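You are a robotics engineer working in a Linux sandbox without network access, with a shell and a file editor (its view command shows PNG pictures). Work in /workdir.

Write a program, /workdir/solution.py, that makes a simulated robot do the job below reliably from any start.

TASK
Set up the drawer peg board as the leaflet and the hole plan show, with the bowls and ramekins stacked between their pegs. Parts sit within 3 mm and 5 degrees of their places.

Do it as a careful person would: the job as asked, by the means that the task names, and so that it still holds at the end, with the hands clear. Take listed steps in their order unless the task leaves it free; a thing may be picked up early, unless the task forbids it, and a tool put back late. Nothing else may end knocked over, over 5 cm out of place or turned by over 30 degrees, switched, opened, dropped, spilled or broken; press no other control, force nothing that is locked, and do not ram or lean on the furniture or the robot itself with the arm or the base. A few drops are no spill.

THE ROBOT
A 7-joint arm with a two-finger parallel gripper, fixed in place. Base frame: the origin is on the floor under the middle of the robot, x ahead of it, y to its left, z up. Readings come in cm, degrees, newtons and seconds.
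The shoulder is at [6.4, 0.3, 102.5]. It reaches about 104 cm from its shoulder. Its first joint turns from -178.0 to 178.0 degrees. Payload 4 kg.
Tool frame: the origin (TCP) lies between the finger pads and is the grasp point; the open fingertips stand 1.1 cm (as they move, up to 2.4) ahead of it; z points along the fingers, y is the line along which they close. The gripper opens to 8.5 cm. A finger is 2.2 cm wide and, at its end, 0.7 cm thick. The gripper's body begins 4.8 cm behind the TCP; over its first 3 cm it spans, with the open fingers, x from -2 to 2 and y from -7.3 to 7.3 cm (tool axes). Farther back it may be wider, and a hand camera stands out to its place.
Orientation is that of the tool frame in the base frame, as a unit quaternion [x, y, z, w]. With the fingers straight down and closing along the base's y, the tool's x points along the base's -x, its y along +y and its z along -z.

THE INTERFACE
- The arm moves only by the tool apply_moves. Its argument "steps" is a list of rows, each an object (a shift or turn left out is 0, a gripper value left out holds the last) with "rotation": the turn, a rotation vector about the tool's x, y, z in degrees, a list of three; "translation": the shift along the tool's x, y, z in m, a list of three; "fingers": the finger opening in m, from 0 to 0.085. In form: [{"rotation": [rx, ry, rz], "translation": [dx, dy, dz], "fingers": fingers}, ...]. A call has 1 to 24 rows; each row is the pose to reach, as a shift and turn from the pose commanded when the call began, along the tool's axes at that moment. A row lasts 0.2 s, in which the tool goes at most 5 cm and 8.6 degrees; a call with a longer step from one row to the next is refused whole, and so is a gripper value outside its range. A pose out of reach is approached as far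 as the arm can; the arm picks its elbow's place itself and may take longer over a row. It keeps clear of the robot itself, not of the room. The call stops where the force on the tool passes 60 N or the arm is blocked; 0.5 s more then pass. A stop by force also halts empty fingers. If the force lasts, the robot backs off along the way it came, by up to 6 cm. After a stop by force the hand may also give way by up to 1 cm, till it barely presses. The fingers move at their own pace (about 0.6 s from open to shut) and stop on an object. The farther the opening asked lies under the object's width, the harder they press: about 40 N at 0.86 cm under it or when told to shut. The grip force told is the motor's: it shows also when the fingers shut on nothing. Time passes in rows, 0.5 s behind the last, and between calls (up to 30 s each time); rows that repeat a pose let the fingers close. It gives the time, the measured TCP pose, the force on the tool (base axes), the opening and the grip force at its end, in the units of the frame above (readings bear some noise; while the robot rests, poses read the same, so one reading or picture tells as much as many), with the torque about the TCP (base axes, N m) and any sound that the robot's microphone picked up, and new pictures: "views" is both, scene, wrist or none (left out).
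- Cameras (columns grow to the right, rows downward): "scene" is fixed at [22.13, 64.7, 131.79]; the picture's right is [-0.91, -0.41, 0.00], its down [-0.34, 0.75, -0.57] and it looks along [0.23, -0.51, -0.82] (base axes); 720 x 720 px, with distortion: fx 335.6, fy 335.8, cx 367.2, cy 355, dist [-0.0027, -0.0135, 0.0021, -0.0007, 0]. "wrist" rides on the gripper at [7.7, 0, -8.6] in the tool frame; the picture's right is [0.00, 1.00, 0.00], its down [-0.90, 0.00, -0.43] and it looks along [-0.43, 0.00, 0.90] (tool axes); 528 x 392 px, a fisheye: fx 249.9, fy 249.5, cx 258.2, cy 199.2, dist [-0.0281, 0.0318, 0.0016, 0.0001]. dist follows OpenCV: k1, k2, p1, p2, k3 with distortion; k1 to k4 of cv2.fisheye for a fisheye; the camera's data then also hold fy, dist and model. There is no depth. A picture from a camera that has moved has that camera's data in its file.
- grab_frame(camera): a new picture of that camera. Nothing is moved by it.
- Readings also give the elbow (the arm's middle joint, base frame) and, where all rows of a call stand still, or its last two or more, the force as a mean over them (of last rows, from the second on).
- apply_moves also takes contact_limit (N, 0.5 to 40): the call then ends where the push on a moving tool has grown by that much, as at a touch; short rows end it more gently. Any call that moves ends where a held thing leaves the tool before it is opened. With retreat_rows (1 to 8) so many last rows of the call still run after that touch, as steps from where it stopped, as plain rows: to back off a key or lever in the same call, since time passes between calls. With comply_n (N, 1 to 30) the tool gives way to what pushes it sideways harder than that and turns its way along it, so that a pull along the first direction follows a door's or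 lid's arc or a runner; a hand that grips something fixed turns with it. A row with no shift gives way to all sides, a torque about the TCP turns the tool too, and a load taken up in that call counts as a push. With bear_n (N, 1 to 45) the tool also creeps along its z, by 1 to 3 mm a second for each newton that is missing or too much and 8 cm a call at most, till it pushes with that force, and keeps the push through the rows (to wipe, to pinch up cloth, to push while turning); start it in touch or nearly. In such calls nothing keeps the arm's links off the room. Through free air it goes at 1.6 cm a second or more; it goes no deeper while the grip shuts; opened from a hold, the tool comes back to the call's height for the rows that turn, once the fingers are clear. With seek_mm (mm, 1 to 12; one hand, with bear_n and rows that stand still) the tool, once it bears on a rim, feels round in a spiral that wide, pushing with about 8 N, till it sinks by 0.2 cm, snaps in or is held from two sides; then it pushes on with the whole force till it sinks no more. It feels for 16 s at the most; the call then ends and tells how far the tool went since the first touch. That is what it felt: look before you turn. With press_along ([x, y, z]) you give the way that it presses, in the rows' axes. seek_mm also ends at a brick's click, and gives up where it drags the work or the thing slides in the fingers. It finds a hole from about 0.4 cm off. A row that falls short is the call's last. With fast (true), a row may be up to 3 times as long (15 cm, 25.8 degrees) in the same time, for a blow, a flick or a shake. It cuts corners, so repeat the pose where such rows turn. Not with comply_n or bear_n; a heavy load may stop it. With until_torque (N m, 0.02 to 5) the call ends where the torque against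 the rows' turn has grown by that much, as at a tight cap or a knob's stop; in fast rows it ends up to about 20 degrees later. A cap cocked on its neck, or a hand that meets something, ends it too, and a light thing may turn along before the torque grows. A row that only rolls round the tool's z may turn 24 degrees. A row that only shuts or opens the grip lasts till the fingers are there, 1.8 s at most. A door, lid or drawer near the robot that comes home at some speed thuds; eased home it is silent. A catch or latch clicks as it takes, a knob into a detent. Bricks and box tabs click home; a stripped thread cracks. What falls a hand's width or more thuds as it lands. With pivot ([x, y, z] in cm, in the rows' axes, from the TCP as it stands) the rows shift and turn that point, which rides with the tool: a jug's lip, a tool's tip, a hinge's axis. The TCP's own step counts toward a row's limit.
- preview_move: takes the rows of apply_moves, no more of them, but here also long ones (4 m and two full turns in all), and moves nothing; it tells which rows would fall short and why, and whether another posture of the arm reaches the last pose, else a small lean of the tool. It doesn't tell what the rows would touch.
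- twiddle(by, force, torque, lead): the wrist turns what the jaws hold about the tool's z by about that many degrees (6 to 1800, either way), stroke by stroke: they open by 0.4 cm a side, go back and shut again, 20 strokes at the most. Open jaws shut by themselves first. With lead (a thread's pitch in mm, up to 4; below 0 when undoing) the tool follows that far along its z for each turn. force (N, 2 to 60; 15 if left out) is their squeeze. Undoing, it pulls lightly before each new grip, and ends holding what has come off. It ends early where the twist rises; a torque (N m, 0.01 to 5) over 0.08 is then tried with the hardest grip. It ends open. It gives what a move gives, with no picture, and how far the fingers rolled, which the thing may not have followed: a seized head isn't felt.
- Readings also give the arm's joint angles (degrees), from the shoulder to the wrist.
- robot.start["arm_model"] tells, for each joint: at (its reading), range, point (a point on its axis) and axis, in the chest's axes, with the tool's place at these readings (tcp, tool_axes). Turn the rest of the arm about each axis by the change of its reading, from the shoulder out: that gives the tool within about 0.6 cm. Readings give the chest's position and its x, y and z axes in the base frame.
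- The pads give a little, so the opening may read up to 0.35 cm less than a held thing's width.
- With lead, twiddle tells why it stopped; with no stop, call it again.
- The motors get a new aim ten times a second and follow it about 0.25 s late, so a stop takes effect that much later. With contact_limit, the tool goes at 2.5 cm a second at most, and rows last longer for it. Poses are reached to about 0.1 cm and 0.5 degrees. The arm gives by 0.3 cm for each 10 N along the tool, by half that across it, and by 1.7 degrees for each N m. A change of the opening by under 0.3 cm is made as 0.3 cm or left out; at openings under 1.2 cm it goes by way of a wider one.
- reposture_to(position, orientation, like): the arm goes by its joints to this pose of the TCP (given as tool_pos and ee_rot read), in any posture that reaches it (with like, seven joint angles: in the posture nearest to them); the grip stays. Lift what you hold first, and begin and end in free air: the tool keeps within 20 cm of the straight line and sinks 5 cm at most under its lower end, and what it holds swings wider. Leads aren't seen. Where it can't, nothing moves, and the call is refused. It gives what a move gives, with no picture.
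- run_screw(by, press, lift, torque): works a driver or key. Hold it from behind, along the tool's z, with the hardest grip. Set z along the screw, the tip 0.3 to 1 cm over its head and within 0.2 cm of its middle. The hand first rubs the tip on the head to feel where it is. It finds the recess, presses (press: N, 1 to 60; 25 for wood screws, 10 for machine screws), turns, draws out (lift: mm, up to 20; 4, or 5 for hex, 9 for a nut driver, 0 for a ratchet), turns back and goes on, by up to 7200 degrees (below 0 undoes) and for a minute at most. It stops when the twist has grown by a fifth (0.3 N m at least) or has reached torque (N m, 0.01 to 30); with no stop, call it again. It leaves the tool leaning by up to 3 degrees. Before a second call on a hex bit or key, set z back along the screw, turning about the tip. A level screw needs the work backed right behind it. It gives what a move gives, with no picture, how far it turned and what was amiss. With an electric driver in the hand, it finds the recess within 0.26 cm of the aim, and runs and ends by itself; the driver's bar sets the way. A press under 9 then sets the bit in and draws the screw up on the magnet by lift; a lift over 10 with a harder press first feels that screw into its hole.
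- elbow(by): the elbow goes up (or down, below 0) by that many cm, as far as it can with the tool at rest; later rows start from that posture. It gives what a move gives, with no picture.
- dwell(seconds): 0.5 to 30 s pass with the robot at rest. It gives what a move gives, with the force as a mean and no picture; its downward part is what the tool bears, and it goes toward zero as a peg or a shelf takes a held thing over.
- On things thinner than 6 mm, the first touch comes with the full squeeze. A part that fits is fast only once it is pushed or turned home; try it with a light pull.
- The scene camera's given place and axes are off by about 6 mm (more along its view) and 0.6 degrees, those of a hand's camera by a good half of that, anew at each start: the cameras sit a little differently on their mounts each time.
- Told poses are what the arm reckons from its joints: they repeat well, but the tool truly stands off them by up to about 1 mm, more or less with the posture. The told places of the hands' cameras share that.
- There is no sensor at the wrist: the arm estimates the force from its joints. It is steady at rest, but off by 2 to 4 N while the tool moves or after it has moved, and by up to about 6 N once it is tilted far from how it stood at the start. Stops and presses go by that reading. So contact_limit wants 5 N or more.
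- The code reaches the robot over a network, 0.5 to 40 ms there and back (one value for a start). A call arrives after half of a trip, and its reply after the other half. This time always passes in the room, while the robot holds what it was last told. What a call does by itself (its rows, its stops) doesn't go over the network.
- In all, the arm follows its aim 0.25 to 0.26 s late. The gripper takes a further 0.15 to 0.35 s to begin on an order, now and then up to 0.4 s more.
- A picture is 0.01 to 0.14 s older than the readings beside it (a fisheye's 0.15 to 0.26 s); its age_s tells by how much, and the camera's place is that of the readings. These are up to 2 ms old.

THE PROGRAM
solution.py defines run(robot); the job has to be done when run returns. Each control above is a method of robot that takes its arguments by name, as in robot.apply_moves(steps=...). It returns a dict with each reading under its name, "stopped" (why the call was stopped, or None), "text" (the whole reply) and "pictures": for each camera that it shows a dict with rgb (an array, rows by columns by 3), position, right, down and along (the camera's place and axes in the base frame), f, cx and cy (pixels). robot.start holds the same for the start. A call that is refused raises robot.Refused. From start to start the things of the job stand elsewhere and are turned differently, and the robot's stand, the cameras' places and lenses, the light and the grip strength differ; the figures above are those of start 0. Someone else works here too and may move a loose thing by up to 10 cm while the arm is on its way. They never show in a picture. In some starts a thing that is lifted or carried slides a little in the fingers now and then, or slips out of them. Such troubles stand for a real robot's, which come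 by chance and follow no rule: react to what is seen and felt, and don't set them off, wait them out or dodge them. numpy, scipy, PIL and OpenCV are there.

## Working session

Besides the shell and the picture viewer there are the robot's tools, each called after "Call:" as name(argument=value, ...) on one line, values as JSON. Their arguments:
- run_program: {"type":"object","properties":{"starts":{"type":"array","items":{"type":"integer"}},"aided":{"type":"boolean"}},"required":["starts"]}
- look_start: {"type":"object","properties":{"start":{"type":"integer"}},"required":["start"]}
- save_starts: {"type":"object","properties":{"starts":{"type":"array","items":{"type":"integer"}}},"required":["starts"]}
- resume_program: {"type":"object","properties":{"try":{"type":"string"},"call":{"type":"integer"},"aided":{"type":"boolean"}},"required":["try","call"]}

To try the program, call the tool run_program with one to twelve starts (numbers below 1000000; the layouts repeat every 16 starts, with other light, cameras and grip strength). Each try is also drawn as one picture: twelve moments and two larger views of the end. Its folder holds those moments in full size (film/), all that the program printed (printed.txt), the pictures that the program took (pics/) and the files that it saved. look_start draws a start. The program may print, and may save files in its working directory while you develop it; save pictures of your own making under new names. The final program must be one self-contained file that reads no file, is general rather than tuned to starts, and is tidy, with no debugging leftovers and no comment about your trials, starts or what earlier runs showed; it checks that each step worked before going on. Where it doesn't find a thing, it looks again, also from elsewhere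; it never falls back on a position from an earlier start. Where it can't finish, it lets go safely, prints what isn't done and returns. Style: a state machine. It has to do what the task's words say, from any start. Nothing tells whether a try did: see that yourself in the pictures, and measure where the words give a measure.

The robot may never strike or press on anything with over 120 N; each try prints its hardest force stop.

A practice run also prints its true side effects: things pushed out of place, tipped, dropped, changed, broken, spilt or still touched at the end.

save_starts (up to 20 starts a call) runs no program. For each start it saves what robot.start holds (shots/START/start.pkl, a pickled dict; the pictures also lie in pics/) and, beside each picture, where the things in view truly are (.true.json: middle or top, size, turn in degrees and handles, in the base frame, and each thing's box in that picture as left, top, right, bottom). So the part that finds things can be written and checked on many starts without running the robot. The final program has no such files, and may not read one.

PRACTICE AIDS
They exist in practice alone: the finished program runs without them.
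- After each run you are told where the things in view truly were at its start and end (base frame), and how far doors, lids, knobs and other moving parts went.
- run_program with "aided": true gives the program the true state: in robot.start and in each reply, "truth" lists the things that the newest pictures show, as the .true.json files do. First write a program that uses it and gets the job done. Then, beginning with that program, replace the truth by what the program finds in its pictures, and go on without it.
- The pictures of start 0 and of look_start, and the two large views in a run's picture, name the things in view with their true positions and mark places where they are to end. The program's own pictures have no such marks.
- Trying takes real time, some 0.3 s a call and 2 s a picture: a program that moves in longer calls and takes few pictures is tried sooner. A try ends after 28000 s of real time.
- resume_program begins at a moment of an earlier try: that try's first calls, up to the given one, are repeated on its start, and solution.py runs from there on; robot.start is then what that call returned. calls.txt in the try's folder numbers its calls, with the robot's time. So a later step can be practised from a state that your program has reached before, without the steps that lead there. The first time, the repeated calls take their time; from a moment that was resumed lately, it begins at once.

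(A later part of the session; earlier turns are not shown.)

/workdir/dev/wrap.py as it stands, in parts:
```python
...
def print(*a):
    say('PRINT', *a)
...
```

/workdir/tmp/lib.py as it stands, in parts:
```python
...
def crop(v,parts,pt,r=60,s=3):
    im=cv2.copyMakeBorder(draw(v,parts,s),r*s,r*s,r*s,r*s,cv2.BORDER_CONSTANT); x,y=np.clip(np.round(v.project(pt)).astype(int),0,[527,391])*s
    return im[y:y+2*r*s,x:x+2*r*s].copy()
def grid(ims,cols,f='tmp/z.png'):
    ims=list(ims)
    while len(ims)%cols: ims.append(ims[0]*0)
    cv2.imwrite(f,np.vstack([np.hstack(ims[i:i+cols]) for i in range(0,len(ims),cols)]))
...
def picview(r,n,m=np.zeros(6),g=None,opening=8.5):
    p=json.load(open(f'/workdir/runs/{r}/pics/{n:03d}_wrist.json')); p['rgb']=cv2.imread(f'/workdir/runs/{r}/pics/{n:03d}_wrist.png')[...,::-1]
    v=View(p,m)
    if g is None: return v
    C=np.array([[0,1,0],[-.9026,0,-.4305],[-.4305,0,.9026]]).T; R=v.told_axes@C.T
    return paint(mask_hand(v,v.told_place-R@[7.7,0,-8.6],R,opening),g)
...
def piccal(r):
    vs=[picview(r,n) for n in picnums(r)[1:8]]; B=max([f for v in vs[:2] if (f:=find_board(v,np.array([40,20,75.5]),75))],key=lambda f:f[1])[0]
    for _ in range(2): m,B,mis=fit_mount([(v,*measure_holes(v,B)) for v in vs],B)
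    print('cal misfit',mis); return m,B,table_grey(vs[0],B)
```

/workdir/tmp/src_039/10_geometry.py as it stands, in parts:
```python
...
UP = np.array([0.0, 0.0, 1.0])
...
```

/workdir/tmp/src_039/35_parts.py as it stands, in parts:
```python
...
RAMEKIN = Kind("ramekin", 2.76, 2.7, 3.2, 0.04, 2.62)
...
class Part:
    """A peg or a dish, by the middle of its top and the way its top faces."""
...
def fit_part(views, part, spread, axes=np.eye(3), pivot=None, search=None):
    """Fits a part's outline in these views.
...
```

View /workdir/tmp/z.png

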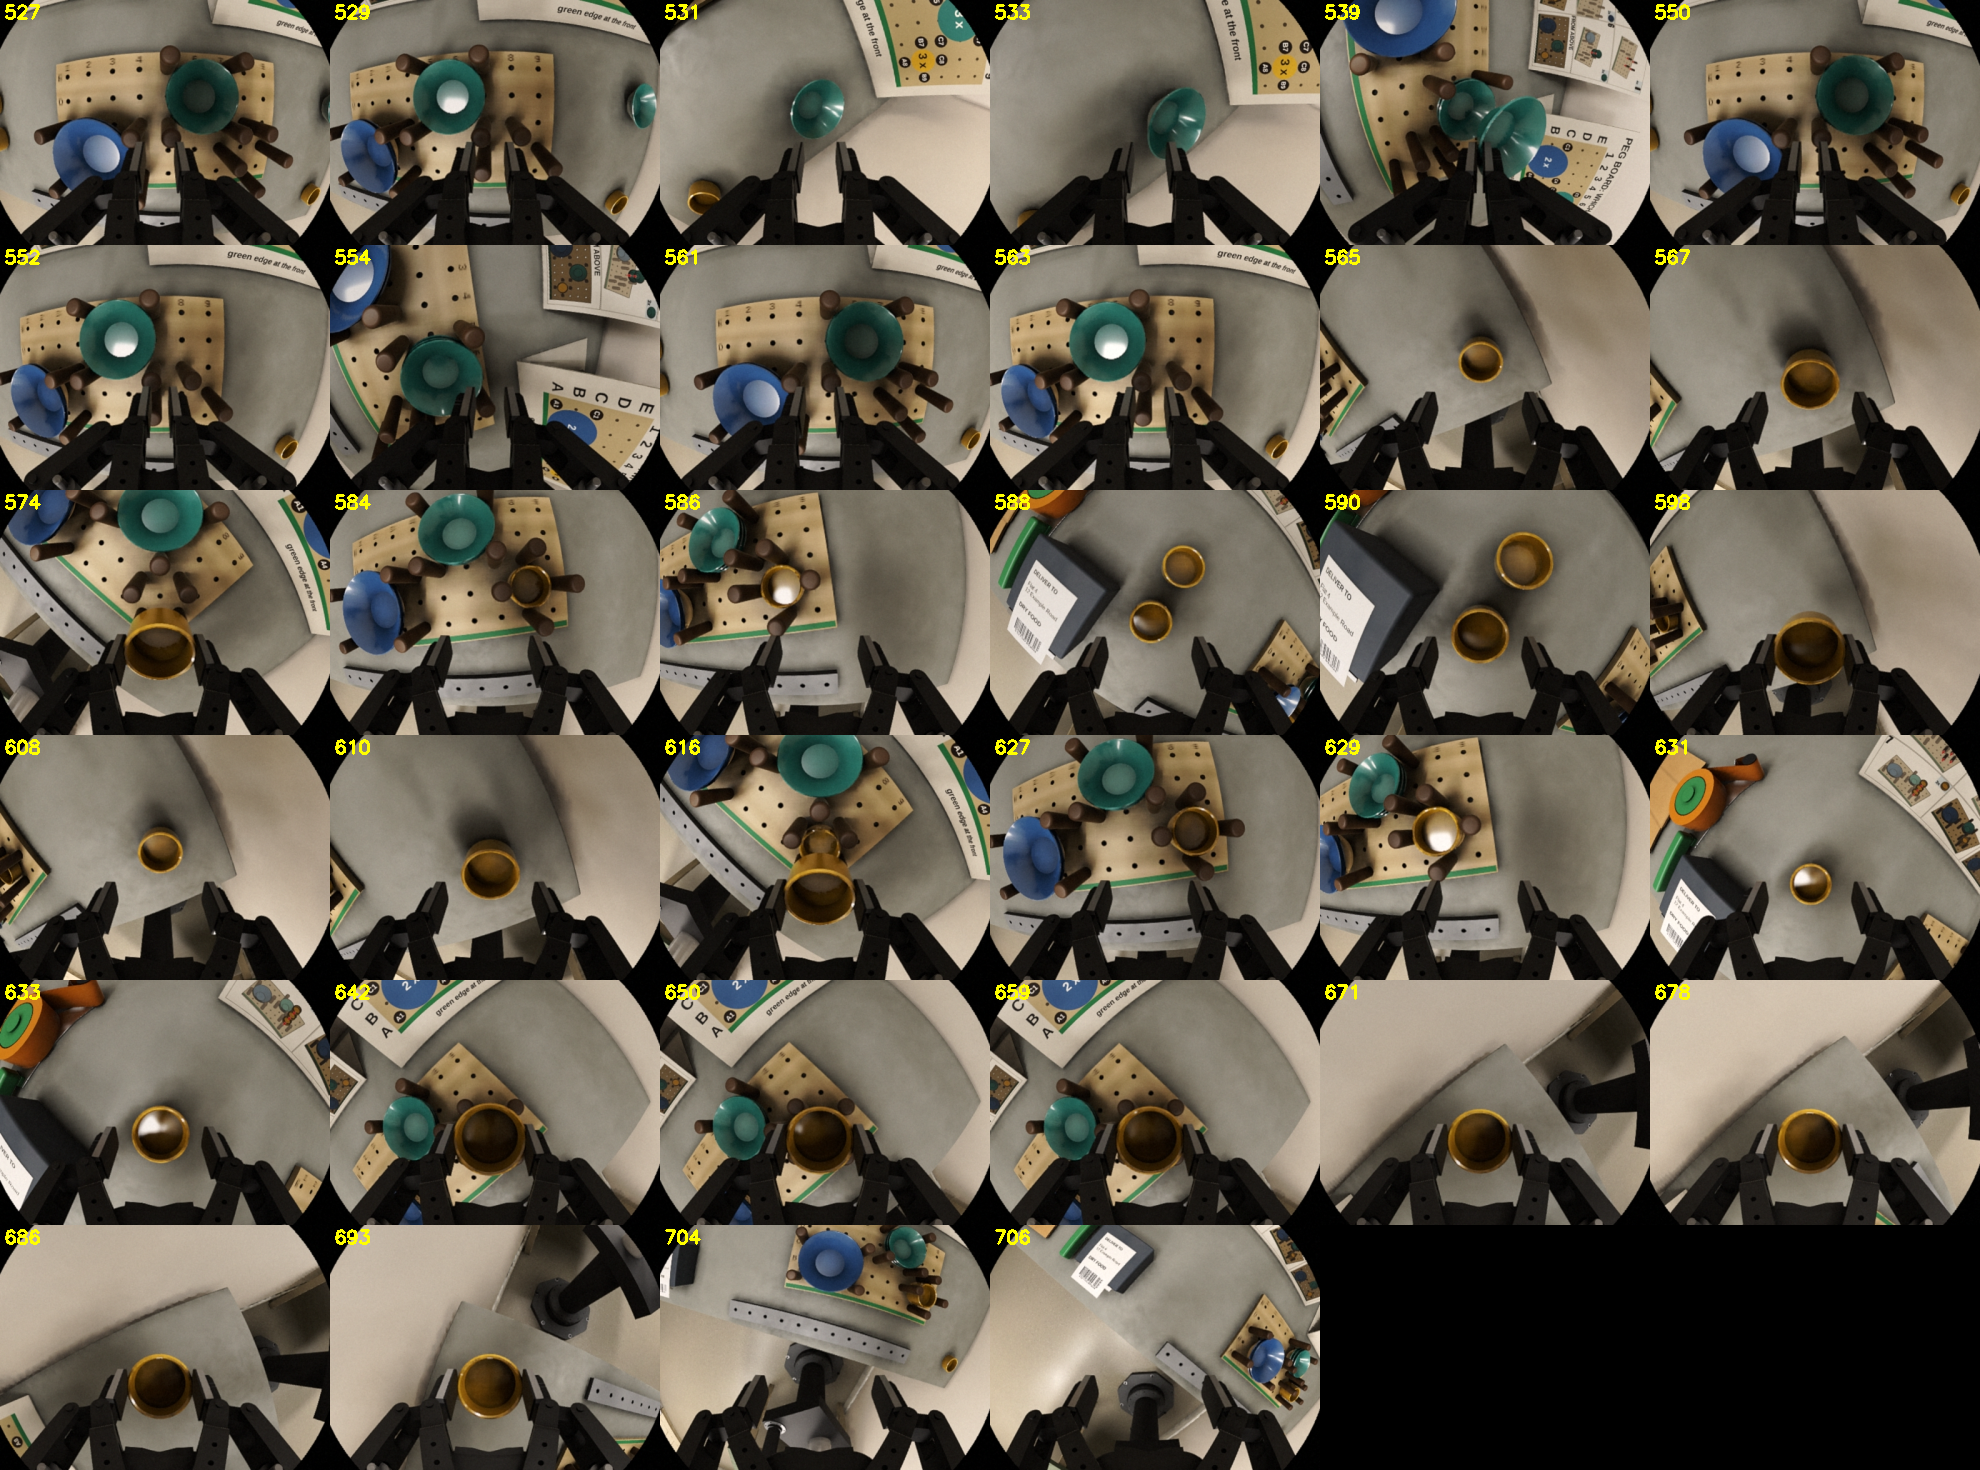

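```bash
cd /workdir; cat src/35_parts.py; cat src/50_arm.py
```

```text
# The parts, and fitting their outlines

class Kind(NamedTuple):
    """The shape of one kind of part. `height` runs from foot to rim; a stack grows by `step` a part."""
    name: str
    radius: float
    foot_radius: float
    height: float
    lip: float
    step: float = 0.0


PEG = Kind("peg", 0.98, 0.98, 8.0, 0.35)
BLUE = Kind("blue bowl", 5.89, 2.9, 5.0, 0.2, 1.1)
TEAL = Kind("teal bowl", 4.39, 2.2, 3.79, 0.2, 1.07)
RAMEKIN = Kind("ramekin", 2.76, 2.7, 3.2, 0.04, 2.62)
CREST_RADIUS = 2.54
PIN = 1.0
WALL_SLOPE = 32.8


class Part:
    """A peg or a dish, by the middle of its top and the way its top faces."""

    def __init__(self, kind, top, up=UP):
        self.kind, self.top, self.up = kind, np.array(top, float), np.array(up, float)
        self.shares = np.zeros((1, 1))

    @property
    def foot(self):
        return self.top - self.kind.height * self.up

    @property
    def middle(self):
        return (self.top + self.foot) / 2

    @property
    def lean(self):
        return float(np.degrees(np.arccos(np.clip(self.up[2], -1, 1))))

    @property
    def askew(self):
        return self.lean > 4

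    @property
    def share(self):
        """How much of the outline fitted, in the view where it fitted best."""
        return float(self.shares.mean(1).max())

    def inverted(self):
        return Part(self.kind, self.foot, -self.up)

    def within(self, position, axes):
        """The part in the frame of a tool at this pose."""
        return Part(self.kind, (self.top - position) @ axes, self.up @ axes)

    def carried(self, position, axes):
        """The part, given in the tool's frame, when the tool is at this pose."""
        return Part(self.kind, position + axes @ self.top, axes @ self.up)

    def distance(self, points):
        """How far these points are from the part, taken as solid."""
        kind = self.kind
        below = (self.top - points) @ self.up
        aside = np.linalg.norm(points - self.top + below[..., None] * self.up, axis=-1)
        flare = (kind.radius - kind.foot_radius) / kind.height
        wall = (aside - kind.radius + flare * np.clip(below, 0, kind.height)) / np.hypot(1, flare)
        end = np.maximum(-below - (0.0 if kind is PEG else kind.lip), below - kind.height)
        return np.where((wall > 0) & (end > 0), np.hypot(wall, end), np.maximum(wall, end))

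    def surface(self):
        """Points spread over the part's outside."""
        depths = np.linspace(0, 1, 7)[:, None, None]
        radii = self.kind.radius + depths * (self.kind.foot_radius - self.kind.radius)
        spokes = circle(self.up, 10 if self.kind is PEG else 30)
        return (self.top - depths * self.kind.height * self.up + radii * spokes).reshape(-1, 3)


def peg_outline(view, top, up):
    """Pixels on a peg's outline (foot, top, flanks) and the outward direction at each, for any number of pegs."""
    top, up = top[..., None, :], up[..., None, :]
    flank, arc = np.linspace(0.6, PEG.height - 0.3, 11), np.linspace(-1, 1, 22)
    end = np.repeat([-1.0, 1.0, 0.0], 22)[:, None]
    sweep = np.concatenate([arc, arc, np.repeat([-1.0, 1.0], 11)])[:, None]
    depth = np.concatenate([np.repeat([PEG.height, PEG.lip], 22), flank, flank])[:, None]
    fillet = PEG.lip * (end > 0)
    radial = view.place - top - dot(view.place - top, up) * up
    graze = np.arccos(np.minimum(PEG.radius / np.linalg.norm(radial, axis=-1, keepdims=True), 1.0))
    past = end * (dot(view.place - top, up) + depth)
    angle = np.where(past > 0, np.pi - (np.pi - graze) * sweep, graze * sweep)
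    spoke = np.cos(angle) * unit(radial) + np.sin(angle) * np.cross(up, unit(radial))
    core = top - depth * up + (PEG.radius - fillet) * spoke
    ahead = dot(view.place - core, spoke)
    tangent = np.arccos(fillet / np.maximum(np.hypot(ahead, past), 0.5))
    slope = np.abs(end) * (np.arctan2(past, ahead) + np.where(past > 0, -tangent, tangent))
    normal = np.cos(slope) * spoke + end * np.sin(slope) * up
    pixels = view.project(core + fillet * normal)
    return pixels, unit(view.project(core + (fillet + 0.05) * normal) - pixels)


def rim_outline(view, part):
    """Pixels on the outer edge of a dish's rim, and the outward direction at each."""
    kind, spokes = part.kind, circle(part.up, 90)
    core = part.top + (kind.radius - kind.lip) * spokes
    normal = unit(np.cross(np.cross(part.up, spokes), core - view.place))
    normal *= np.sign(dot(normal, spokes))
    edge = core + kind.lip * normal
    pixels = view.project(edge)
    return pixels, unit(view.project(edge + 0.05 * normal) - pixels)


def wall_in_sight(view, dish):
    """How squarely the outer wall below each point of a dish's rim faces the camera; below zero it is hidden."""
    spokes, slope = circle(dish.up, 90), np.radians(0.0 if dish.kind is RAMEKIN else WALL_SLOPE)
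    return dot(np.cos(slope) * spokes - np.sin(slope) * dish.up, unit(view.place - dish.top - dish.kind.radius * spokes))[:, 0]


def outline(view, part):
    return peg_outline(view, part.top, part.up) if part.kind is PEG else rim_outline(view, part)


def peg_clearness(view, top, up):
    """How clearly the outline shows, from 0 to 1, for each of many supposed pegs."""
    pixels, outward = peg_outline(view, top, up)
    inside, seen = view.at_pixels(view.tone, pixels - 1.5 * outward)
    outside, also_seen = view.at_pixels(view.tone, pixels + 1.5 * outward)
    seen = (seen & also_seen).reshape(*seen.shape[:-1], 3, -1)
    step = np.tanh(np.abs(outside - inside).mean(-1) / 0.2).reshape(seen.shape)
    return ((step * seen).sum(-1) / np.maximum(seen.sum(-1), 8)).mean(-1)


def peg_likeness(view, top, up):
    """As `peg_clearness`, but the outline counts only where it is brown within."""
    pixels, outward = peg_outline(view, top, up)
    brown, _ = view.at_pixels(view.mask[PEG.name], pixels - 2.5 * outward)
    inside, seen = view.at_pixels(view.tone, pixels - 2.0 * outward)
    outside, also_seen = view.at_pixels(view.tone, pixels + 2.0 * outward)
    step = np.tanh(np.abs(outside - inside).mean(-1) / 0.2) * (0.3 + 0.7 * brown)
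    return np.where(seen & also_seen, step, 0.4).mean(-1)


def outline_edges(view, part, search):
    """The best edge within `search` cm of each outline point: pixel, outward direction, weight, and if in sight.

    Where a dish's outer wall shows, the rim has no clean edge: a bowl's wall mirrors the ground, and is left out;
    on a ramekin the bright crest of the rim serves instead.
    """
    pixels, outward = outline(view, part)
    per_cm = 3 * view.focal[0] / np.linalg.norm((part.middle if part.kind is PEG else part.top) - view.place)
    reach, band = int(max(5, search * per_cm)), int(max(6, 0.33 * per_cm))
    line = pixels[:, None] + outward[:, None] * (np.arange(-reach - band, reach + band + 1) / 3)[:, None]

    def shifted(values, by):
        return values[:, band + by:band + by + 2 * reach + 1]

    mask, seen = view.at_pixels(view.mask[part.kind.name], line)
    seen = shifted(seen, -3) & shifted(seen, 3)
    strength, _ = view.at_pixels(view.strength[part.kind.name], line)
    if part.kind is PEG:
        response = np.linalg.norm(shifted(strength, -3) - shifted(strength, 3), axis=2) / 3
    else:
        response = (shifted(strength, -2) - shifted(strength, 2)) * shifted(mask, -5) * (1.2 - shifted(mask, 5))
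    if part.kind is RAMEKIN:
        line = line + (view.project(part.top + CREST_RADIUS * circle(part.up, 90)) - pixels)[:, None]
        glow, mask = (view.at_pixels(image, line)[0] for image in (view.strength["crest"], view.mask[RAMEKIN.name]))
        crest = shifted(cv2.blur(glow, (band // 2 * 2 - 1, 1)), 0) - np.maximum(shifted(glow, -band), shifted(glow, band))
        response = np.where(wall_in_sight(view, part)[:, None] > 0.0, shifted(mask, 0) * crest / 2, response)
    elif part.kind is not PEG:
        seen &= wall_in_sight(view, part)[:, None] < -0.25
    place, height = peak_place(response * seen)
    inner = (place > 1.1) & (place < 2 * reach - 1.1)
    return pixels + outward * ((place - reach) / 3)[:, None], outward, inner * ramp(height, 2.0, 8.0), seen[:, reach]


def fit_part(views, part, spread, axes=np.eye(3), pivot=None, search=None):
    """Fits a part's outline in these views.

    `spread` tells how far it may have moved: three shifts along `axes` and three turns about them at `pivot`.
    """
    spread = np.array(spread, float)
    free = np.flatnonzero(spread)
    pivot = part.middle if pivot is None else pivot
    search = search or (0.3 if part.kind is PEG else 1.0)

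    def moved(x):
        change = np.zeros(6)
        change[free] = x * spread[free]
        rotation = spin(axes @ np.radians(change[3:]))
        return Part(part.kind, pivot + rotation @ (part.top - pivot) + axes @ change[:3], rotation @ part.up)

    def gaps(x):
        guess = moved(x)
        return np.array([dot(outline(view, guess)[0] - e[0], e[1])[:, 0] for view, e in zip(views, edges)])

    def misfit(x):
        scaled = gaps(x) / softness
        return np.append(weights * softness * np.sign(scaled) * np.sqrt(np.log1p(scaled ** 2)), 0.5 * x)

    x = np.zeros(len(free))
    for narrowing, softness in ((1.0, 2.0), (0.5, 0.8), (0.25, 0.5)):
        edges = [outline_edges(view, moved(x), search * narrowing) for view in views]
        weights = np.array([e[2] for e in edges])
        x = least_squares(misfit, x, max_nfev=25).x
    fitted = moved(x)
    sections = (len(views), 3 if part.kind is PEG else 1, -1)
    seen = np.array([e[3] for e in edges]).reshape(sections)
    fits = ((np.abs(gaps(x)) < (1.0 if part.kind is PEG else 1.4)) & (weights > 0.25)).reshape(sections) & seen
    fitted.shares = fits.sum(2) / np.maximum(seen.sum(2), 0.4 * seen.shape[2])
    return fitted


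# Moving the arm

class Halted(Exception):
    """A move ended before its goal."""


class Arm:
    """Moves the arm by poses in the base frame, and keeps its commanded and its measured pose."""

    def __init__(self, robot):
        self.robot = robot
        model = robot.start["arm_model"]
        points = np.array(model["point"], float)
        self.shoulder = points[1] + robot.start["chest position"]
        self.upper_arm, self.forearm = np.linalg.norm(points[[3, 5]] - points[[1, 3]], axis=1)
        self.hand_length = np.linalg.norm(points[5] - model["tcp"])
        self.note(robot.start)
        self.aim, self.aim_axes = self.position, self.axes
        self.fingers = min(self.opening, WIDE)

    def note(self, reply):
        self.reply = reply
        self.position = np.array(reply["tool_pos"], float)
        self.axes = Rotation.from_quat(reply["ee_rot"]).as_matrix()
        self.opening = float(reply["opening"])

    def azimuth(self, point):
        return heading(point - self.shoulder)

    def joints_for(self, position, axes, slack=2.5):
        """Joint angles for a pose with the elbow straight up, or None where the arm cannot well take it."""
        wrist = position - self.hand_length * axes[:, 2] - self.shoulder
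        span, a, b = np.linalg.norm(wrist), self.upper_arm, self.forearm
        if not 0.39 * (a + b) < span < a + b - slack or np.hypot(*wrist[:2]) < 18:
            return None
        bend = np.degrees(np.arccos((span ** 2 - a * a - b * b) / (2 * a * b)))
        tilt = np.degrees(np.arccos(wrist[2] / span) - np.arccos((span ** 2 + a * a - b * b) / (2 * a * span)))
        hand = (turn("z", heading(wrist)) @ turn("y", tilt + bend)).T @ axes @ turn("z", 180)
        swing = (heading(hand[:, 2]) + 90) % 180 - 90 if hand[2, 2] < 0.98 else 0.0
        hand = turn("z", -swing) @ hand
        nod = np.degrees(np.arctan2(hand[0, 2], hand[2, 2]))
        roll = -heading((turn("y", -nod) @ hand)[:, 0])
        if abs(nod) > 110 or abs(roll) > 160:
            return None
        return np.array([heading(wrist), tilt, 0.0, bend, -swing, nod, roll])

    def elbow_offset(self):
        """How far the elbow has wandered sideways."""
        outward = turn("z", self.azimuth(self.position - self.hand_length * self.axes[:, 2]))
        return abs((self.reply["elbow"] - self.shoulder) @ outward[:, 1])

    def flipped(self):
        """Whether the wrist has turned over, as it may when it passes through straight."""
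        return abs(self.reply["joint angles"][4]) > 110

    def rows(self, poses):
        return [{"translation": ((position - self.aim) @ self.aim_axes / 100).tolist(),
                 "rotation": Rotation.from_matrix(self.aim_axes.T @ axes).as_rotvec(degrees=True).tolist(),
                 "fingers": self.fingers / 100} for position, axes in poses]

    def can_follow(self, path):
        return "fall short" not in self.robot.preview_move(steps=self.rows(path))["text"]

    def send(self, poses, **options):
        self.note(self.robot.apply_moves(steps=self.rows(poses), **options))
        self.aim, self.aim_axes = poses[-1]
        return self.reply["stopped"]

    def halt(self, why):
        self.aim, self.aim_axes = self.position, self.axes
        raise Halted(why)

    def go(self, *path, step=4.0, picture=False):
        """Moves through poses (position, axes), easing in and out of each; may end with a sharp picture.

        Swinging a slanted hand makes the elbow wander, so the move goes in stretches and the elbow is raised between.
        """
        def swing():
            pointing = [self.aim_axes[:, 2]] + [axes[:, 2] for _, axes in poses]
            return np.degrees(np.cumsum(np.linalg.norm(np.diff(pointing, axis=0), axis=1)))

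        poses = between([(self.aim, self.aim_axes), *path], step)
        poses += poses[-1:] * (3 if picture else 0)
        wide = swing()[-1] > 30
        while poses:
            if self.elbow_offset() > (9 if abs(self.reply["joint angles"][5]) > 20 else 12 if wide else 25):
                self.note(self.robot.elbow(by=30))
            count = min(24, int(np.searchsorted(swing(), 13)) if wide and swing()[-1] > 17 else len(poses))
            stretch, poses = poses[:count], poses[count:]
            stopped = self.send(stretch, **{"views": "wrist"} if picture and not poses else {})
            if stopped or np.linalg.norm(self.position - self.aim) > 1.2 or angle_between(self.axes, self.aim_axes) > 4:
                self.halt(stopped or "the arm fell short")
        self.aim = self.aim + 0.2 * (self.position - self.aim)

    def shift(self, by, **options):
        self.go((self.aim + by, self.aim_axes), **options)

    def feel(self, by, limit, step=0.5):
        """Moves slowly in a straight line, up to a touch of `limit` newtons; tells whether there was one."""
        start, way, force = self.aim, unit(by), np.array(self.reply["wrist_force"])
        count = min(23, int(np.linalg.norm(by) / step) + 1)
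        poses = [(start + by * (k + 1) / count, self.aim_axes) for k in range(count)]
        stopped = self.send(poses + poses[-1:], contact_limit=limit)
        if stopped and "now the measured" in stopped:
            self.halt(stopped)
        if stopped:
            self.aim = start + way * ((self.position - start) @ way)
        return bool(stopped) or (force - self.reply["wrist_force"]) @ way > 6.5

    def bring(self, point, target, limit, step=0.5):
        """Feels its way until a point that rides with the tool is at the target; tells of a touch."""
        return self.feel(target - (self.aim + self.position) / 2 - self.axes @ point, limit, step)

    def grip(self, opening):
        self.fingers = opening
        self.send([(self.aim, self.aim_axes)] * 2)

    def repose(self, position, axes):
        """Goes to a pose by the joints, into the posture with the elbow straight up."""
        like = self.joints_for(position, axes, 0.5)
        if like is None:
            raise Halted("no posture for the pose")
        self.note(self.robot.reposture_to(position=position.tolist(), like=like.tolist(),
                                          orientation=Rotation.from_matrix(axes).as_quat().tolist()))
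        self.aim, self.aim_axes = position, axes
        if self.reply["stopped"]:
            self.halt(self.reply["stopped"])

    def unflip(self):
        """Carries the slightly bent hand round the line of the forearm, until the wrist is the right way round."""
        wrist = self.aim - self.hand_length * self.aim_axes[:, 2]
        for _ in range(9):
            twist, forearm, pointing = self.reply["joint angles"][4], unit(wrist - self.reply["elbow"]), self.aim_axes[:, 2]
            if abs(twist) > 20:
                aside = unit(pointing - (pointing @ forearm) * forearm)
                wanted = spin(np.radians(np.clip(twist, -40, 40)) * forearm) @ (0.8 * forearm + 0.6 * aside)
                self.go((wrist + self.hand_length * wanted, righting(pointing, wanted) @ self.aim_axes))
```

```bash
cd /workdir; cat src/70_plan.py; sed -n 405,445p src/80_job.py
```

```text
# Planning grasps and paths

class Stance(NamedTuple):
    """Where the hand takes or leaves a part, its opening there, and the way along which it comes and goes empty.

    With a `rake`, the part is first rolled aside by so much, and the hand goes with it.
    """
    position: np.ndarray
    axes: np.ndarray
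    opening: float
    way: np.ndarray
    cost: float = 0.0
    rake: np.ndarray = np.zeros(3)


BOWLS = BLUE, TEAL
PINCH_DEPTH = 0.9
SLIDE_ROOM = {PEG: PIN + 1.5, BLUE: 1.0, TEAL: 1.0, RAMEKIN: 1.0}
LET_GO = {PEG: 3.0, BLUE: 1.4, TEAL: 1.4, RAMEKIN: 6.3}


def pinch_point(bowl, side):
    """Where the middle between two fingers lies that pinch the rim on this side."""
    return bowl.top + unit(side - (side @ bowl.up) * bowl.up) * (bowl.kind.radius - 0.27)


def pinch_depth(bowl):
    """How far the fingertips reach past the rim of a held bowl, given in the tool's frame."""
    return fingertip_reach(0.5) - pinch_point(bowl, -bowl.top * [0, 1, 0])[2]


def centred(part):
    """A part, in the tool's frame, as the shutting fingers move it to their middle."""
    if part.kind in BOWLS:
        return Part(part.kind, part.top - [0, pinch_point(part, -part.top * [0, 1, 0])[1], 0], part.up)
    return Part(part.kind, part.top * [1, 0, 1], unit(part.up * [1, 0, 1]))


def bowl_grasps(bowl, outward, nested):
    """Pinches of the rim, with the fingers along the wall; shallow and narrow ones for a bowl that sits in another."""
    tilt = righting(UP, bowl.up)
    depth, opening = (0.6, 1.3) if nested else (PINCH_DEPTH, 2.6)
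    for swing in range(-120, 121, 15):
        for side in (1, -1):
            axes = tilt @ hand_axes(outward + swing + 90 * side, 0, side * WALL_SLOPE)
            lip = pinch_point(bowl, -tilt @ turn("z", outward + swing)[:, 0])
            position = lip + (depth - fingertip_reach(0.5)) * axes[:, 2]
            yield Stance(position, axes, opening, axes[:, 2], abs(swing) / 30 + 0.7 * (side < 0))


def upright_grasps(part, outward, facings):
    """Grips across the top of a standing peg or ramekin."""
    tilt = righting(UP, part.up)
    for pitch in range(0, 41, 5):
        for facing in facings:
            axes = tilt @ hand_axes(facing, pitch)
            if part.kind is PEG:
                position, opening = part.top - 0.8 * part.up, 3.4
            else:
                position, opening = part.top - 0.9 * part.up - 1.3 * axes[:, 2], 7.0
            yield Stance(position, axes, opening, -part.up, pitch / 5 + abs(wrap(facing - outward)) / 60)


def lying_grasps(peg, swings, pitches, rolls, alongs, liked, openings=(3.4, 2.7)):
    """Grips across a lying peg, so far `along` it from its top. Those nearest the `liked` pitch cost least."""
    slope = righting(unit(peg.up * [1, 1, 0]), peg.up)
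    for swing, pitch, roll, along, opening in product(swings, pitches, rolls, alongs, openings):
        axes = spin(np.radians(roll) * peg.up) @ slope @ hand_axes(heading(-peg.up) + swing, pitch)
        sine, cosine = np.sin(np.radians(pitch)), np.cos(np.radians(pitch))
        x = -0.6 * np.clip(pitch / 30, -1, 1)
        on_pad = np.array([x, 0.0, fingertip_reach(2.0) - (0.75 - 0.03 * abs(roll) - (1.1 - abs(x)) * abs(sine)) / cosine])
        cost = abs(pitch - liked) / 15 + abs(roll) / 6 + abs(along - 4) / 2 + 3.4 - opening
        yield Stance(peg.top - along * peg.up - axes @ on_pad, axes, opening, -UP, cost)


class Planner:
    """Chooses poses and paths that the arm reaches and that keep the hand clear of everything."""

    def __init__(self, arm, room, camera):
        self.arm, self.room, self.camera = arm, room, camera
        self.failed = []

    def hand(self, opening):
        return hand_points(round(opening, 1), tuple(self.camera))

    def overreach(self, stance):
        """How much farther than the fingers the wrist swings out of the known room, toward where a wall may be."""
        wrist, tcp = beyond(self.room.airspace, stance.position - np.outer([self.arm.hand_length, 0], stance.axes[:, 2]))
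        return max(0.0, wrist - max(tcp, 0.0))

    def rated(self, stance, ignored, least, spare):
        """The stance with the cost of its tightness and awkwardness added, or None if it will not do.

        It needs a gap of `least` to all things and some reach left; with `spare`, a little more of each.
        """
        above = stance.position - 3 * stance.way
        above = np.array([*above[:2], max(above[2], stance.position[2] + 10)])
        joints = self.arm.joints_for(stance.position, stance.axes, 2.0 + spare)
        if joints is None or self.arm.joints_for(above, stance.axes, 2.0 + spare) is None:
            return None
        failed = [other for other in self.failed if np.linalg.norm(stance.position - other.position) < 2.5]
        alike = [other for other in failed if angle_between(stance.axes, other.axes) < 12]
        if self.overreach(stance) > 7 or sum(np.linalg.norm(stance.position - other.position) < 1.0 for other in alike) > 1:
            return None
        hand = self.hand(stance.opening) @ stance.axes.T
        if self.room.clearance(hand + stance.position, ignored) < least:
            return None
        stops = [stance.position - back * stance.way for back in (0, 1.5, 3)]
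        stops += [stance.position + 2 * UP, (above + stance.position) / 2]
        swept = np.concatenate([hand + stop for stop in stops])
        gap = self.room.clearance(swept, ignored)
        if gap < least + 0.15 * spare:
            return None
        tightness = 5 * max(0.0, 0.9 - gap) + 0.5 * max(0.0, 5.0 - self.room.clutter_gap(swept))
        repeats = 2 * len(alike) + 3 * sum((stance.axes[:, 1] @ other.axes[:, 1]) ** 2 for other in failed)
        awkwardness = abs(joints[6]) / 150 + abs(joints[4]) / 60 + max(0.0, 12 - joints[5] * np.cos(np.radians(joints[4]))) / 4
        return stance._replace(cost=stance.cost + awkwardness + tightness + repeats + self.overreach(stance))

    def ranked(self, stances, ignored, least, spare=False):
        rated = (self.rated(stance, ignored, least, spare) for stance in stances)
        return sorted((stance for stance in rated if stance), key=lambda stance: stance.cost)

    def grasps(self, part, direct=True):
        room, outward = self.room, self.arm.azimuth(part.top)
        below = [other for other in room.parts() if other.kind is part.kind and flat_distance(other.top, part.top) < 1.5
                 and 0 < part.top[2] - other.top[2] < 1.6 * part.kind.step]
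        if part.kind in BOWLS:
            return self.ranked(bowl_grasps(part, outward, bool(below)), [part, *below], 0.15 if below else 0.3)
        if part.kind is PEG and part.lean > 45 and direct:
            slanted = lying_grasps(part, [0], range(35, 61, 5), [0], [1.6], 55)
            return self.ranked((stance for stance in slanted if self.overreach(stance) < 2), [part], 0.3)
        if part.kind is PEG and part.lean > 45:
            plain = lying_grasps(part, (0, 180), range(-15, 46, 15), [0], np.linspace(1.2, 6.8, 5), 0)
            tight = lying_grasps(part, (0, 180), range(-30, 61, 10), (0, -12, 12), np.linspace(0.1, 7.9, 13), 0, [2.7])
            return (self.ranked(plain, [part], 0.3) or self.raking_grasps(part, 0.3)
                    or self.ranked(tight, [part], 0.1) or self.raking_grasps(part, 0.1))
        if part.kind is RAMEKIN and flat_distance(part.top, room.dish_at(RAMEKIN, 0).top) < 1.0:
            return self.ranked(upright_grasps(part, outward, room.board.yaw + np.arange(45, 360, 90)), [part, *below], -0.4)
        return self.ranked(upright_grasps(part, outward, outward + np.arange(-120, 121, 30)), [part, *below], 0.3)

    def raking_stops(self, stance):
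        """Where the hand goes, its fingertips just higher than the board, to roll a peg aside and centre it between them."""
        hand = self.hand(stance.opening) @ stance.axes.T
        lowest = hand[self.hand(stance.opening)[:, 1] * (stance.axes[:, 1] @ stance.rake) < 0, 2].min()
        start = np.array([*stance.position[:2], self.room.board.centre[2] + 0.12 - lowest])
        play = (stance.opening / 2 - 0.7) * unit(stance.rake)
        return [start, start + stance.rake + play, start + stance.rake - play, start + stance.rake]

    def raking_grasps(self, peg, least):
        """Grips of a peg that has rolled against the side of the board or the rack, where no finger has room."""
        room, found = self.room, []
        for shift in (1.0, -1.0, 1.25, -1.25, 1.6, -1.6, 2.1, -2.1) if peg.middle[2] < room.table + 1.2 else ():
            rake = shift * unit(np.cross(UP, peg.up))
            rolled = Part(PEG, peg.top + rake, peg.up)
            if room.clearance(rolled.surface() + 0.3 * UP, [peg]) < 0.2:
                continue
            rolls = -np.sign(shift) * np.array([0, 10, 18])
            grips = lying_grasps(rolled, (0, 180), range(-30, 46, 15), rolls, np.linspace(1.2, 6.8, 5), 0, (2.7, 2.4))
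            for stance in self.ranked(grips, [peg], least):
                stance = stance._replace(position=stance.position - rake, rake=rake)
                hand = self.hand(stance.opening) @ stance.axes.T
                if room.clearance(np.concatenate([hand + stop for stop in self.raking_stops(stance)]), [peg]) > 0.15:
                    found.append(stance)
        return sorted(found, key=lambda stance: stance.cost)

    def nudge(self, dish, place, extra):
        """A stance astride the rim, from which one pad can push a dish toward its place, and that push; or None."""
        room, off, opening, gap = self.room, (dish.top - place.top) * [1, 1, 0], 2.4, 0.35
        level_axis = turn("z", self.arm.azimuth(dish.top))[:, 1]
        stances = []
        for angle, facing, slant in product(room.board.yaw + np.arange(0, 360, 7.5), (90, -90), (0, 10, 20)):
            side = turn("z", angle)[:, 0]
            if side @ unit(off) > 0.7:
                axes = spin(-np.radians(slant) * level_axis) @ hand_axes(angle + facing)
                pad = np.array([0, np.sign(facing) * opening / 2, fingertip_reach(opening) - 0.5])
                stances.append(Stance(dish.top + (dish.kind.radius + gap) * side - axes @ pad, axes, opening, -UP,
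                                      12 * (1 - side @ unit(off)) + slant / 5))
        stack = [room.dish_at(dish.kind, level) for level in range(room.stacked[dish.kind])]
        for stance in self.ranked(stances, stack, -0.2 if dish.kind is RAMEKIN else 0.3):
            side = unit(stance.axes[:, 1] * [1, 1, 0]) * np.sign(stance.axes[:, 1] @ off)
            return stance, -(gap + off @ side + extra) * side
        return None

    def stance_for(self, held, goal, axes):
        """The stance, turned as little as can be from `axes`, that puts the held part on its goal."""
        axes = righting(axes @ held.up, goal.up) @ axes
        way = axes[:, 2] if held.kind in BOWLS else -UP
        return Stance(goal.top - axes @ held.top, axes, LET_GO[held.kind], way)

    def placing(self, held, goal, axes, origin=None):
        """The best stance for putting a held part on its goal, or None. Planned ahead, the part is still at `origin`."""
        if goal.lean > 45:
            under = unit(np.cross(held.up, [0, 1, 0])) * np.copysign(1.0, held.up[0])
            level = unit(goal.up * [1, 1, 0])
            lying = np.column_stack([level, -UP, np.cross(UP, level)])
            options = [lying @ np.array([held.up, under, np.cross(held.up, under)])]
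        else:
            axes = self.stance_for(held, goal, axes).axes
            square = self.room.board.yaw - heading(axes[:, 1])
            options = [turn("z", square + angle) @ axes for angle in range(0, 360, 15)]
        below = [self.room.dish_at(held.kind, level) for level in range(self.room.stacked.get(held.kind, 0))]
        stances = self.ranked((self.stance_for(held, goal, option) for option in options), below + [origin] * bool(origin),
                              -0.4 if held.kind is RAMEKIN else 0.05, bool(origin))
        return stances[0] if stances else None

    def direct(self, part, goal):
        """The best grasp by which the part can go straight to its goal, or None."""
        hopeless = set()
        for grasp in self.grasps(part):
            held = part.within(grasp.position, grasp.axes)
            key = tuple(np.round(held.up, 2) + 0.0)
            if key not in hopeless and self.placing(held, goal, grasp.axes, part):
                return grasp
            hopeless.add(key)
        return None

    def rests(self, kind, reserved):
        """Ways in which a part of this kind could rest elsewhere, clear of some reserved places."""
        room, lying = self.room, kind is PEG
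        for spot in room.free_spots(3.0 if lying else kind.radius + 1.0, kind.radius - kind.foot_radius, reserved):
            for swing in (0, -40, 40, -80, 80, -130, 130, 180) if lying else (0,):
                up = -turn("z", self.arm.azimuth(spot) + swing)[:, 0] if lying else UP
                rest = Part(kind, spot + (kind.radius * UP + kind.height / 2 * up if lying else kind.height * UP), up)
                if not room.covering([rest]) and all(slab.distance(rest.surface()).min() > -0.1 for slab in room.slabs()):
                    yield rest

    def relay(self, held, axes, goal, origin=None, vacated=()):
        """A rest for a held part from which it can easily go straight to its goal, or None.

        A dish that has no goal yet is kept clear of the place it has `vacated`, and of those still to be filled.
        """
        options, reserved = [], []
        if goal is None and held.kind is not PEG:
            reserved = [*vacated, *(self.room.place_of(*slot) for slot in self.room.missing() if slot[0] is not held.kind)]
        for rest in self.rests(held.kind, reserved):
            if goal and held.kind is not PEG and flat_distance(rest.top, self.arm.shoulder) > 68:
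                continue
            roomy = self.room.clearance(rest.surface() + UP, [origin] * bool(origin)) > 1.0
            stance = roomy and self.placing(held, rest, axes, origin)
            grasp = stance and (self.direct(rest, goal) if goal else stance)
            if grasp:
                options.append((stance.cost + grasp.cost + 0.1 * len(options), rest))
            if len(options) == (1 if origin else 8):
                break
        return min(options, key=lambda option: option[0])[1] if options else None

    def path(self, position, axes, held):
        """Poses that lead to this one: straight if that is clear, else over the top of everything."""
        arm, room = self.arm, self.room
        cloud = self.hand(max(arm.fingers, arm.opening))
        if held:
            cloud = np.concatenate([cloud, held.surface(), [held.foot - SLIDE_ROOM[held.kind] * UP]])
        ends = [(arm.aim, arm.aim_axes), (position, axes)]
        twists = [wrap(heading((righting(a[:, 2], -UP) @ a)[:, 0]) - arm.azimuth(p)) for p, a in ends]
        level = room.ceiling() + 1.2 - min((cloud @ a.T)[:, 2].min() for _, a in ends)
        needed = min(1.0, *(room.clearance(p + cloud @ a.T) - 0.2 for p, a in ends))
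        options = [[ends[1]]] if abs(twists[1] - twists[0]) < 100 and flat_distance(arm.aim, position) < 30 else []
        for rise, pull in ((0, 0), (2, 8), (6, 16)):
            first, last = (np.array([*p[:2], max(p[2], level + rise)]) for p, _ in ends)
            middle = (first + last) / 2
            outward = unit((middle - arm.shoulder) * [1, 1, 0])
            middle += outward * (max(flat_distance(middle, arm.shoulder) - pull, 36.0) - flat_distance(middle, arm.shoulder))
            slant = righting(-UP, unit(arm.aim_axes[:, 2] + axes[:, 2]))
            turning = [(middle, slant @ hand_axes(arm.azimuth(middle) + np.mean(twists)))]
            plain = pull == 0 and abs(twists[1] - twists[0]) < 100 and flat_distance((first + last) / 2, arm.shoulder) > 30
            options.append([(first, arm.aim_axes), *([] if plain else turning), (last, axes), ends[1]])
        best = None
        for path in options:
            poses = between([ends[0], *path], 2.5)
            gap = min(room.clearance(p + cloud @ a.T) for p, a in poses)
            if gap >= needed and all(arm.joints_for(p, a, 1.0) is not None for p, a in path[1:]):
                return path
            if len(path) > 1 and (best is None or gap > best[0] + 0.3):
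                best = gap, path
        return best[1]

    def hover(self, stance, held=None):
        """The position above a stance at which the hand and its load are clear of everything."""
        cloud = self.hand(stance.opening) if held is None else np.concatenate([self.hand(stance.opening), held.surface()])
        depth = -(cloud @ stance.axes.T)[:, 2].min() + (SLIDE_ROOM[held.kind] if held else 0.0)
        above = stance.position - (0 if held else 3) * stance.way
        return np.array([*above[:2], max(above[2], self.room.ceiling() + 1.3 + depth)])

    def vantage(self, point, pitch, aside=0.0):
        """A pose with the camera at this point, or as near to it as the arm gets."""
        axes = hand_axes(self.arm.azimuth(point), pitch)
        outward = turn("z", self.arm.azimuth(point))[:, 0]
        position = point - axes @ self.camera
        for shift in sorted(range(-40, 21, 2), key=abs):
            pose = position + shift * outward, axes
            if (self.arm.joints_for(*pose, 4.0) is not None and self.room.clearance(pose[0] + self.hand(WIDE) @ axes.T) > 2.0
                    and flat_distance(pose[0] - self.arm.hand_length * axes[:, 2], self.arm.shoulder) > 23):
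                return pose[0] + aside * axes[:, 1], axes
        raise Halted("no vantage point")
        self.examined.append(self.part)
        self.update_part(part)
        return State.CHOOSE

    def approach(self):
        """Goes above the part and then close to it, and makes sure at both places that it has not moved."""
        arm, hover = self.arm, self.planner.hover(self.stance)
        arm.fingers, self.surveyed = self.stance.opening, False
        view = self.travel(hover, self.stance.axes)
        while True:
            part = self.find_again(view)
            moved = part and part.top - self.part.top
            dbg("   found", moved, part and (part.shares.mean(1), part.top, truth_near(arm.reply, part)))  # dbg
            if part:
                self.update_part(part)
            if part is None or np.linalg.norm(moved) > 0.7:
                say("   moved", self.slot[0].name, moved)  # dbg
                break
            self.stance = self.stance._replace(position=self.stance.position + moved)
            if np.linalg.norm(self.stance.position - arm.aim) < 7:
                return State.RAKE if self.stance.rake.any() else State.GRASP
            if arm.feel(self.stance.position - 3.5 * self.stance.way - arm.aim, 8):
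                self.planner.failed.append(self.stance)
                break
            view = self.look_from(arm.aim, arm.aim_axes)
        arm.go((hover, self.stance.axes), step=2.0)
        return self.setback(State.CHOOSE if part else State.SURVEY)

    def rake(self):
        """Rolls a lying peg, between the open fingers, away from the step against which it lies."""
        arm, stance = self.arm, self.stance
        if any(arm.bring(np.zeros(3), stop, 7, 0.2) for stop in self.planner.raking_stops(stance)):
            self.planner.failed.append(stance._replace(position=stance.position + stance.rake))
            arm.go((self.planner.hover(stance._replace(position=arm.aim)), stance.axes), step=2.0)
            return self.setback(State.SURVEY)
        self.update_part(Part(PEG, self.part.top + stance.rake, self.part.up))
        self.stance = stance._replace(position=stance.position + stance.rake, rake=np.zeros(3))
        say("   raked", stance.rake @ self.room.board.axes)  # dbg
        return State.GRASP

    def grasp(self):
```

```bash
cd /workdir; cat > tmp/t121.py <<'E'
exec(open('/workdir/tmp/lib.py').read())
r='039_start411'; m,B,g=piccal(r)
C=np.array([[0,1,0],[-.9026,0,-.4305],[-.4305,0,.9026]]).T
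ims=[]
for n in (574,598,616,642,650,659,671,678,686,693):
    v=picview(r,n,m,g,5.4); R=v.told_axes@C.T; P=v.told_place-R@[7.7,0,-8.6]
    nominal=Part(RAMEKIN,P+0.9*UP+1.3*R[:,2])
    out=f"{n} pitch {np.degrees(np.arccos(-R[2,2])):.0f} P {P}"
    f=fit_part([v],nominal,(0,0,0.5,0,0,0)); out+=f"\n   as is {f.top-nominal.top} {f.share:.2f}"
    best=max((fit_part([v],Part(RAMEKIN,nominal.top-d*UP),(.2,.2,0.5,0,0,0),search=0.5) for d in np.arange(0,2.1,.4)),key=lambda f:f.share)
    out+=f"   multi {(best.top-nominal.top)@R} {best.share:.2f}"
    b2=fit_part([v],best,(.3,.1,.5,0,8,0),R); out+=f"   tilt {(b2.top-nominal.top)@R} lean {b2.lean:.1f} {b2.share:.2f}"
    print(out); ims.append(crop(v,[nominal],nominal.top,70,3))
grid(ims,4)
E
python3 tmp/t121.py
```

```text
cal misfit 0.1673422334281213
574 pitch nan P [53.69 44.28 89.52]
   as is [ 0.    0.   -0.15] 0.50   multi [ 0.17  0.02 -0.02] 0.80   tilt [-0.38 -0.13  0.73] lean 5.9 0.80
598 pitch 15 P [64.37 16.25 89.36]
   as is [ 0.    0.   -0.06] 0.59   multi [ 0.08 -0.01 -0.01] 0.78   tilt [-0.13  0.01  0.18] lean 2.4 0.82
616 pitch nan P [53.67 44.32 89.47]
   as is [ 0.    0.   -0.18] 0.59   multi [ 0.16  0.03 -0.02] 0.83   tilt [-0.37 -0.13  0.7 ] lean 5.4 0.75
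642 pitch 30 P [53.07 44.2  89.4 ]
   as is [ 0.    0.   -0.06] 0.74   multi [ 0.05 -0.01  0.01] 0.92   tilt [ 0.09 -0.01 -0.12] lean 4.9 0.93
650 pitch 30 P [53.   44.29 89.32]
   as is [ 0.    0.   -0.45] 0.46   multi [-0.48 -0.    0.57] 0.95   tilt [-0.44 -0.01  0.46] lean 3.9 0.95
659 pitch 30 P [53.1  44.24 89.53]
   as is [ 0.    0.   -0.38] 0.52   multi [-0.44 -0.01  0.51] 0.97   tilt [-0.45 -0.01  0.55] lean 1.7 0.95
671 pitch 30 P [65.79 18.63 89.49]
   as is [ 0.    0.   -0.68] 0.31   multi [-1.09 -0.01  1.16] 0.87   tilt [-1.09 -0.01  1.15] lean 0.4 0.84
678 pitch 30 P [67.68 20.89 89.59]
   as is [ 0.    0.   -0.59] 0.31   multi [-1.07 -0.01  1.11] 0.90   tilt [-1.09 -0.01  1.16] lean 2.3 0.87
686 pitch 30 P [69.44 23.28 89.57]
   as is [ 0.    0.   -1.24] 0.19   multi [-1.32  0.01  1.65] 0.75   tilt [-1.25  0.    1.48] lean 5.3 0.70
693 pitch 30 P [63.53 16.86 89.56]
   as is [ 0.    0.   -0.75] 0.29   multi [-1.06 -0.02  1.08] 0.89   tilt [-1.07 -0.03  1.17] lean 4.7 0.86/workdir/tmp/t121.py:8: RuntimeWarning: invalid value encountered in arccos
  out=f"{n} pitch {np.degrees(np.arccos(-R[2,2])):.0f} P {P}"
```

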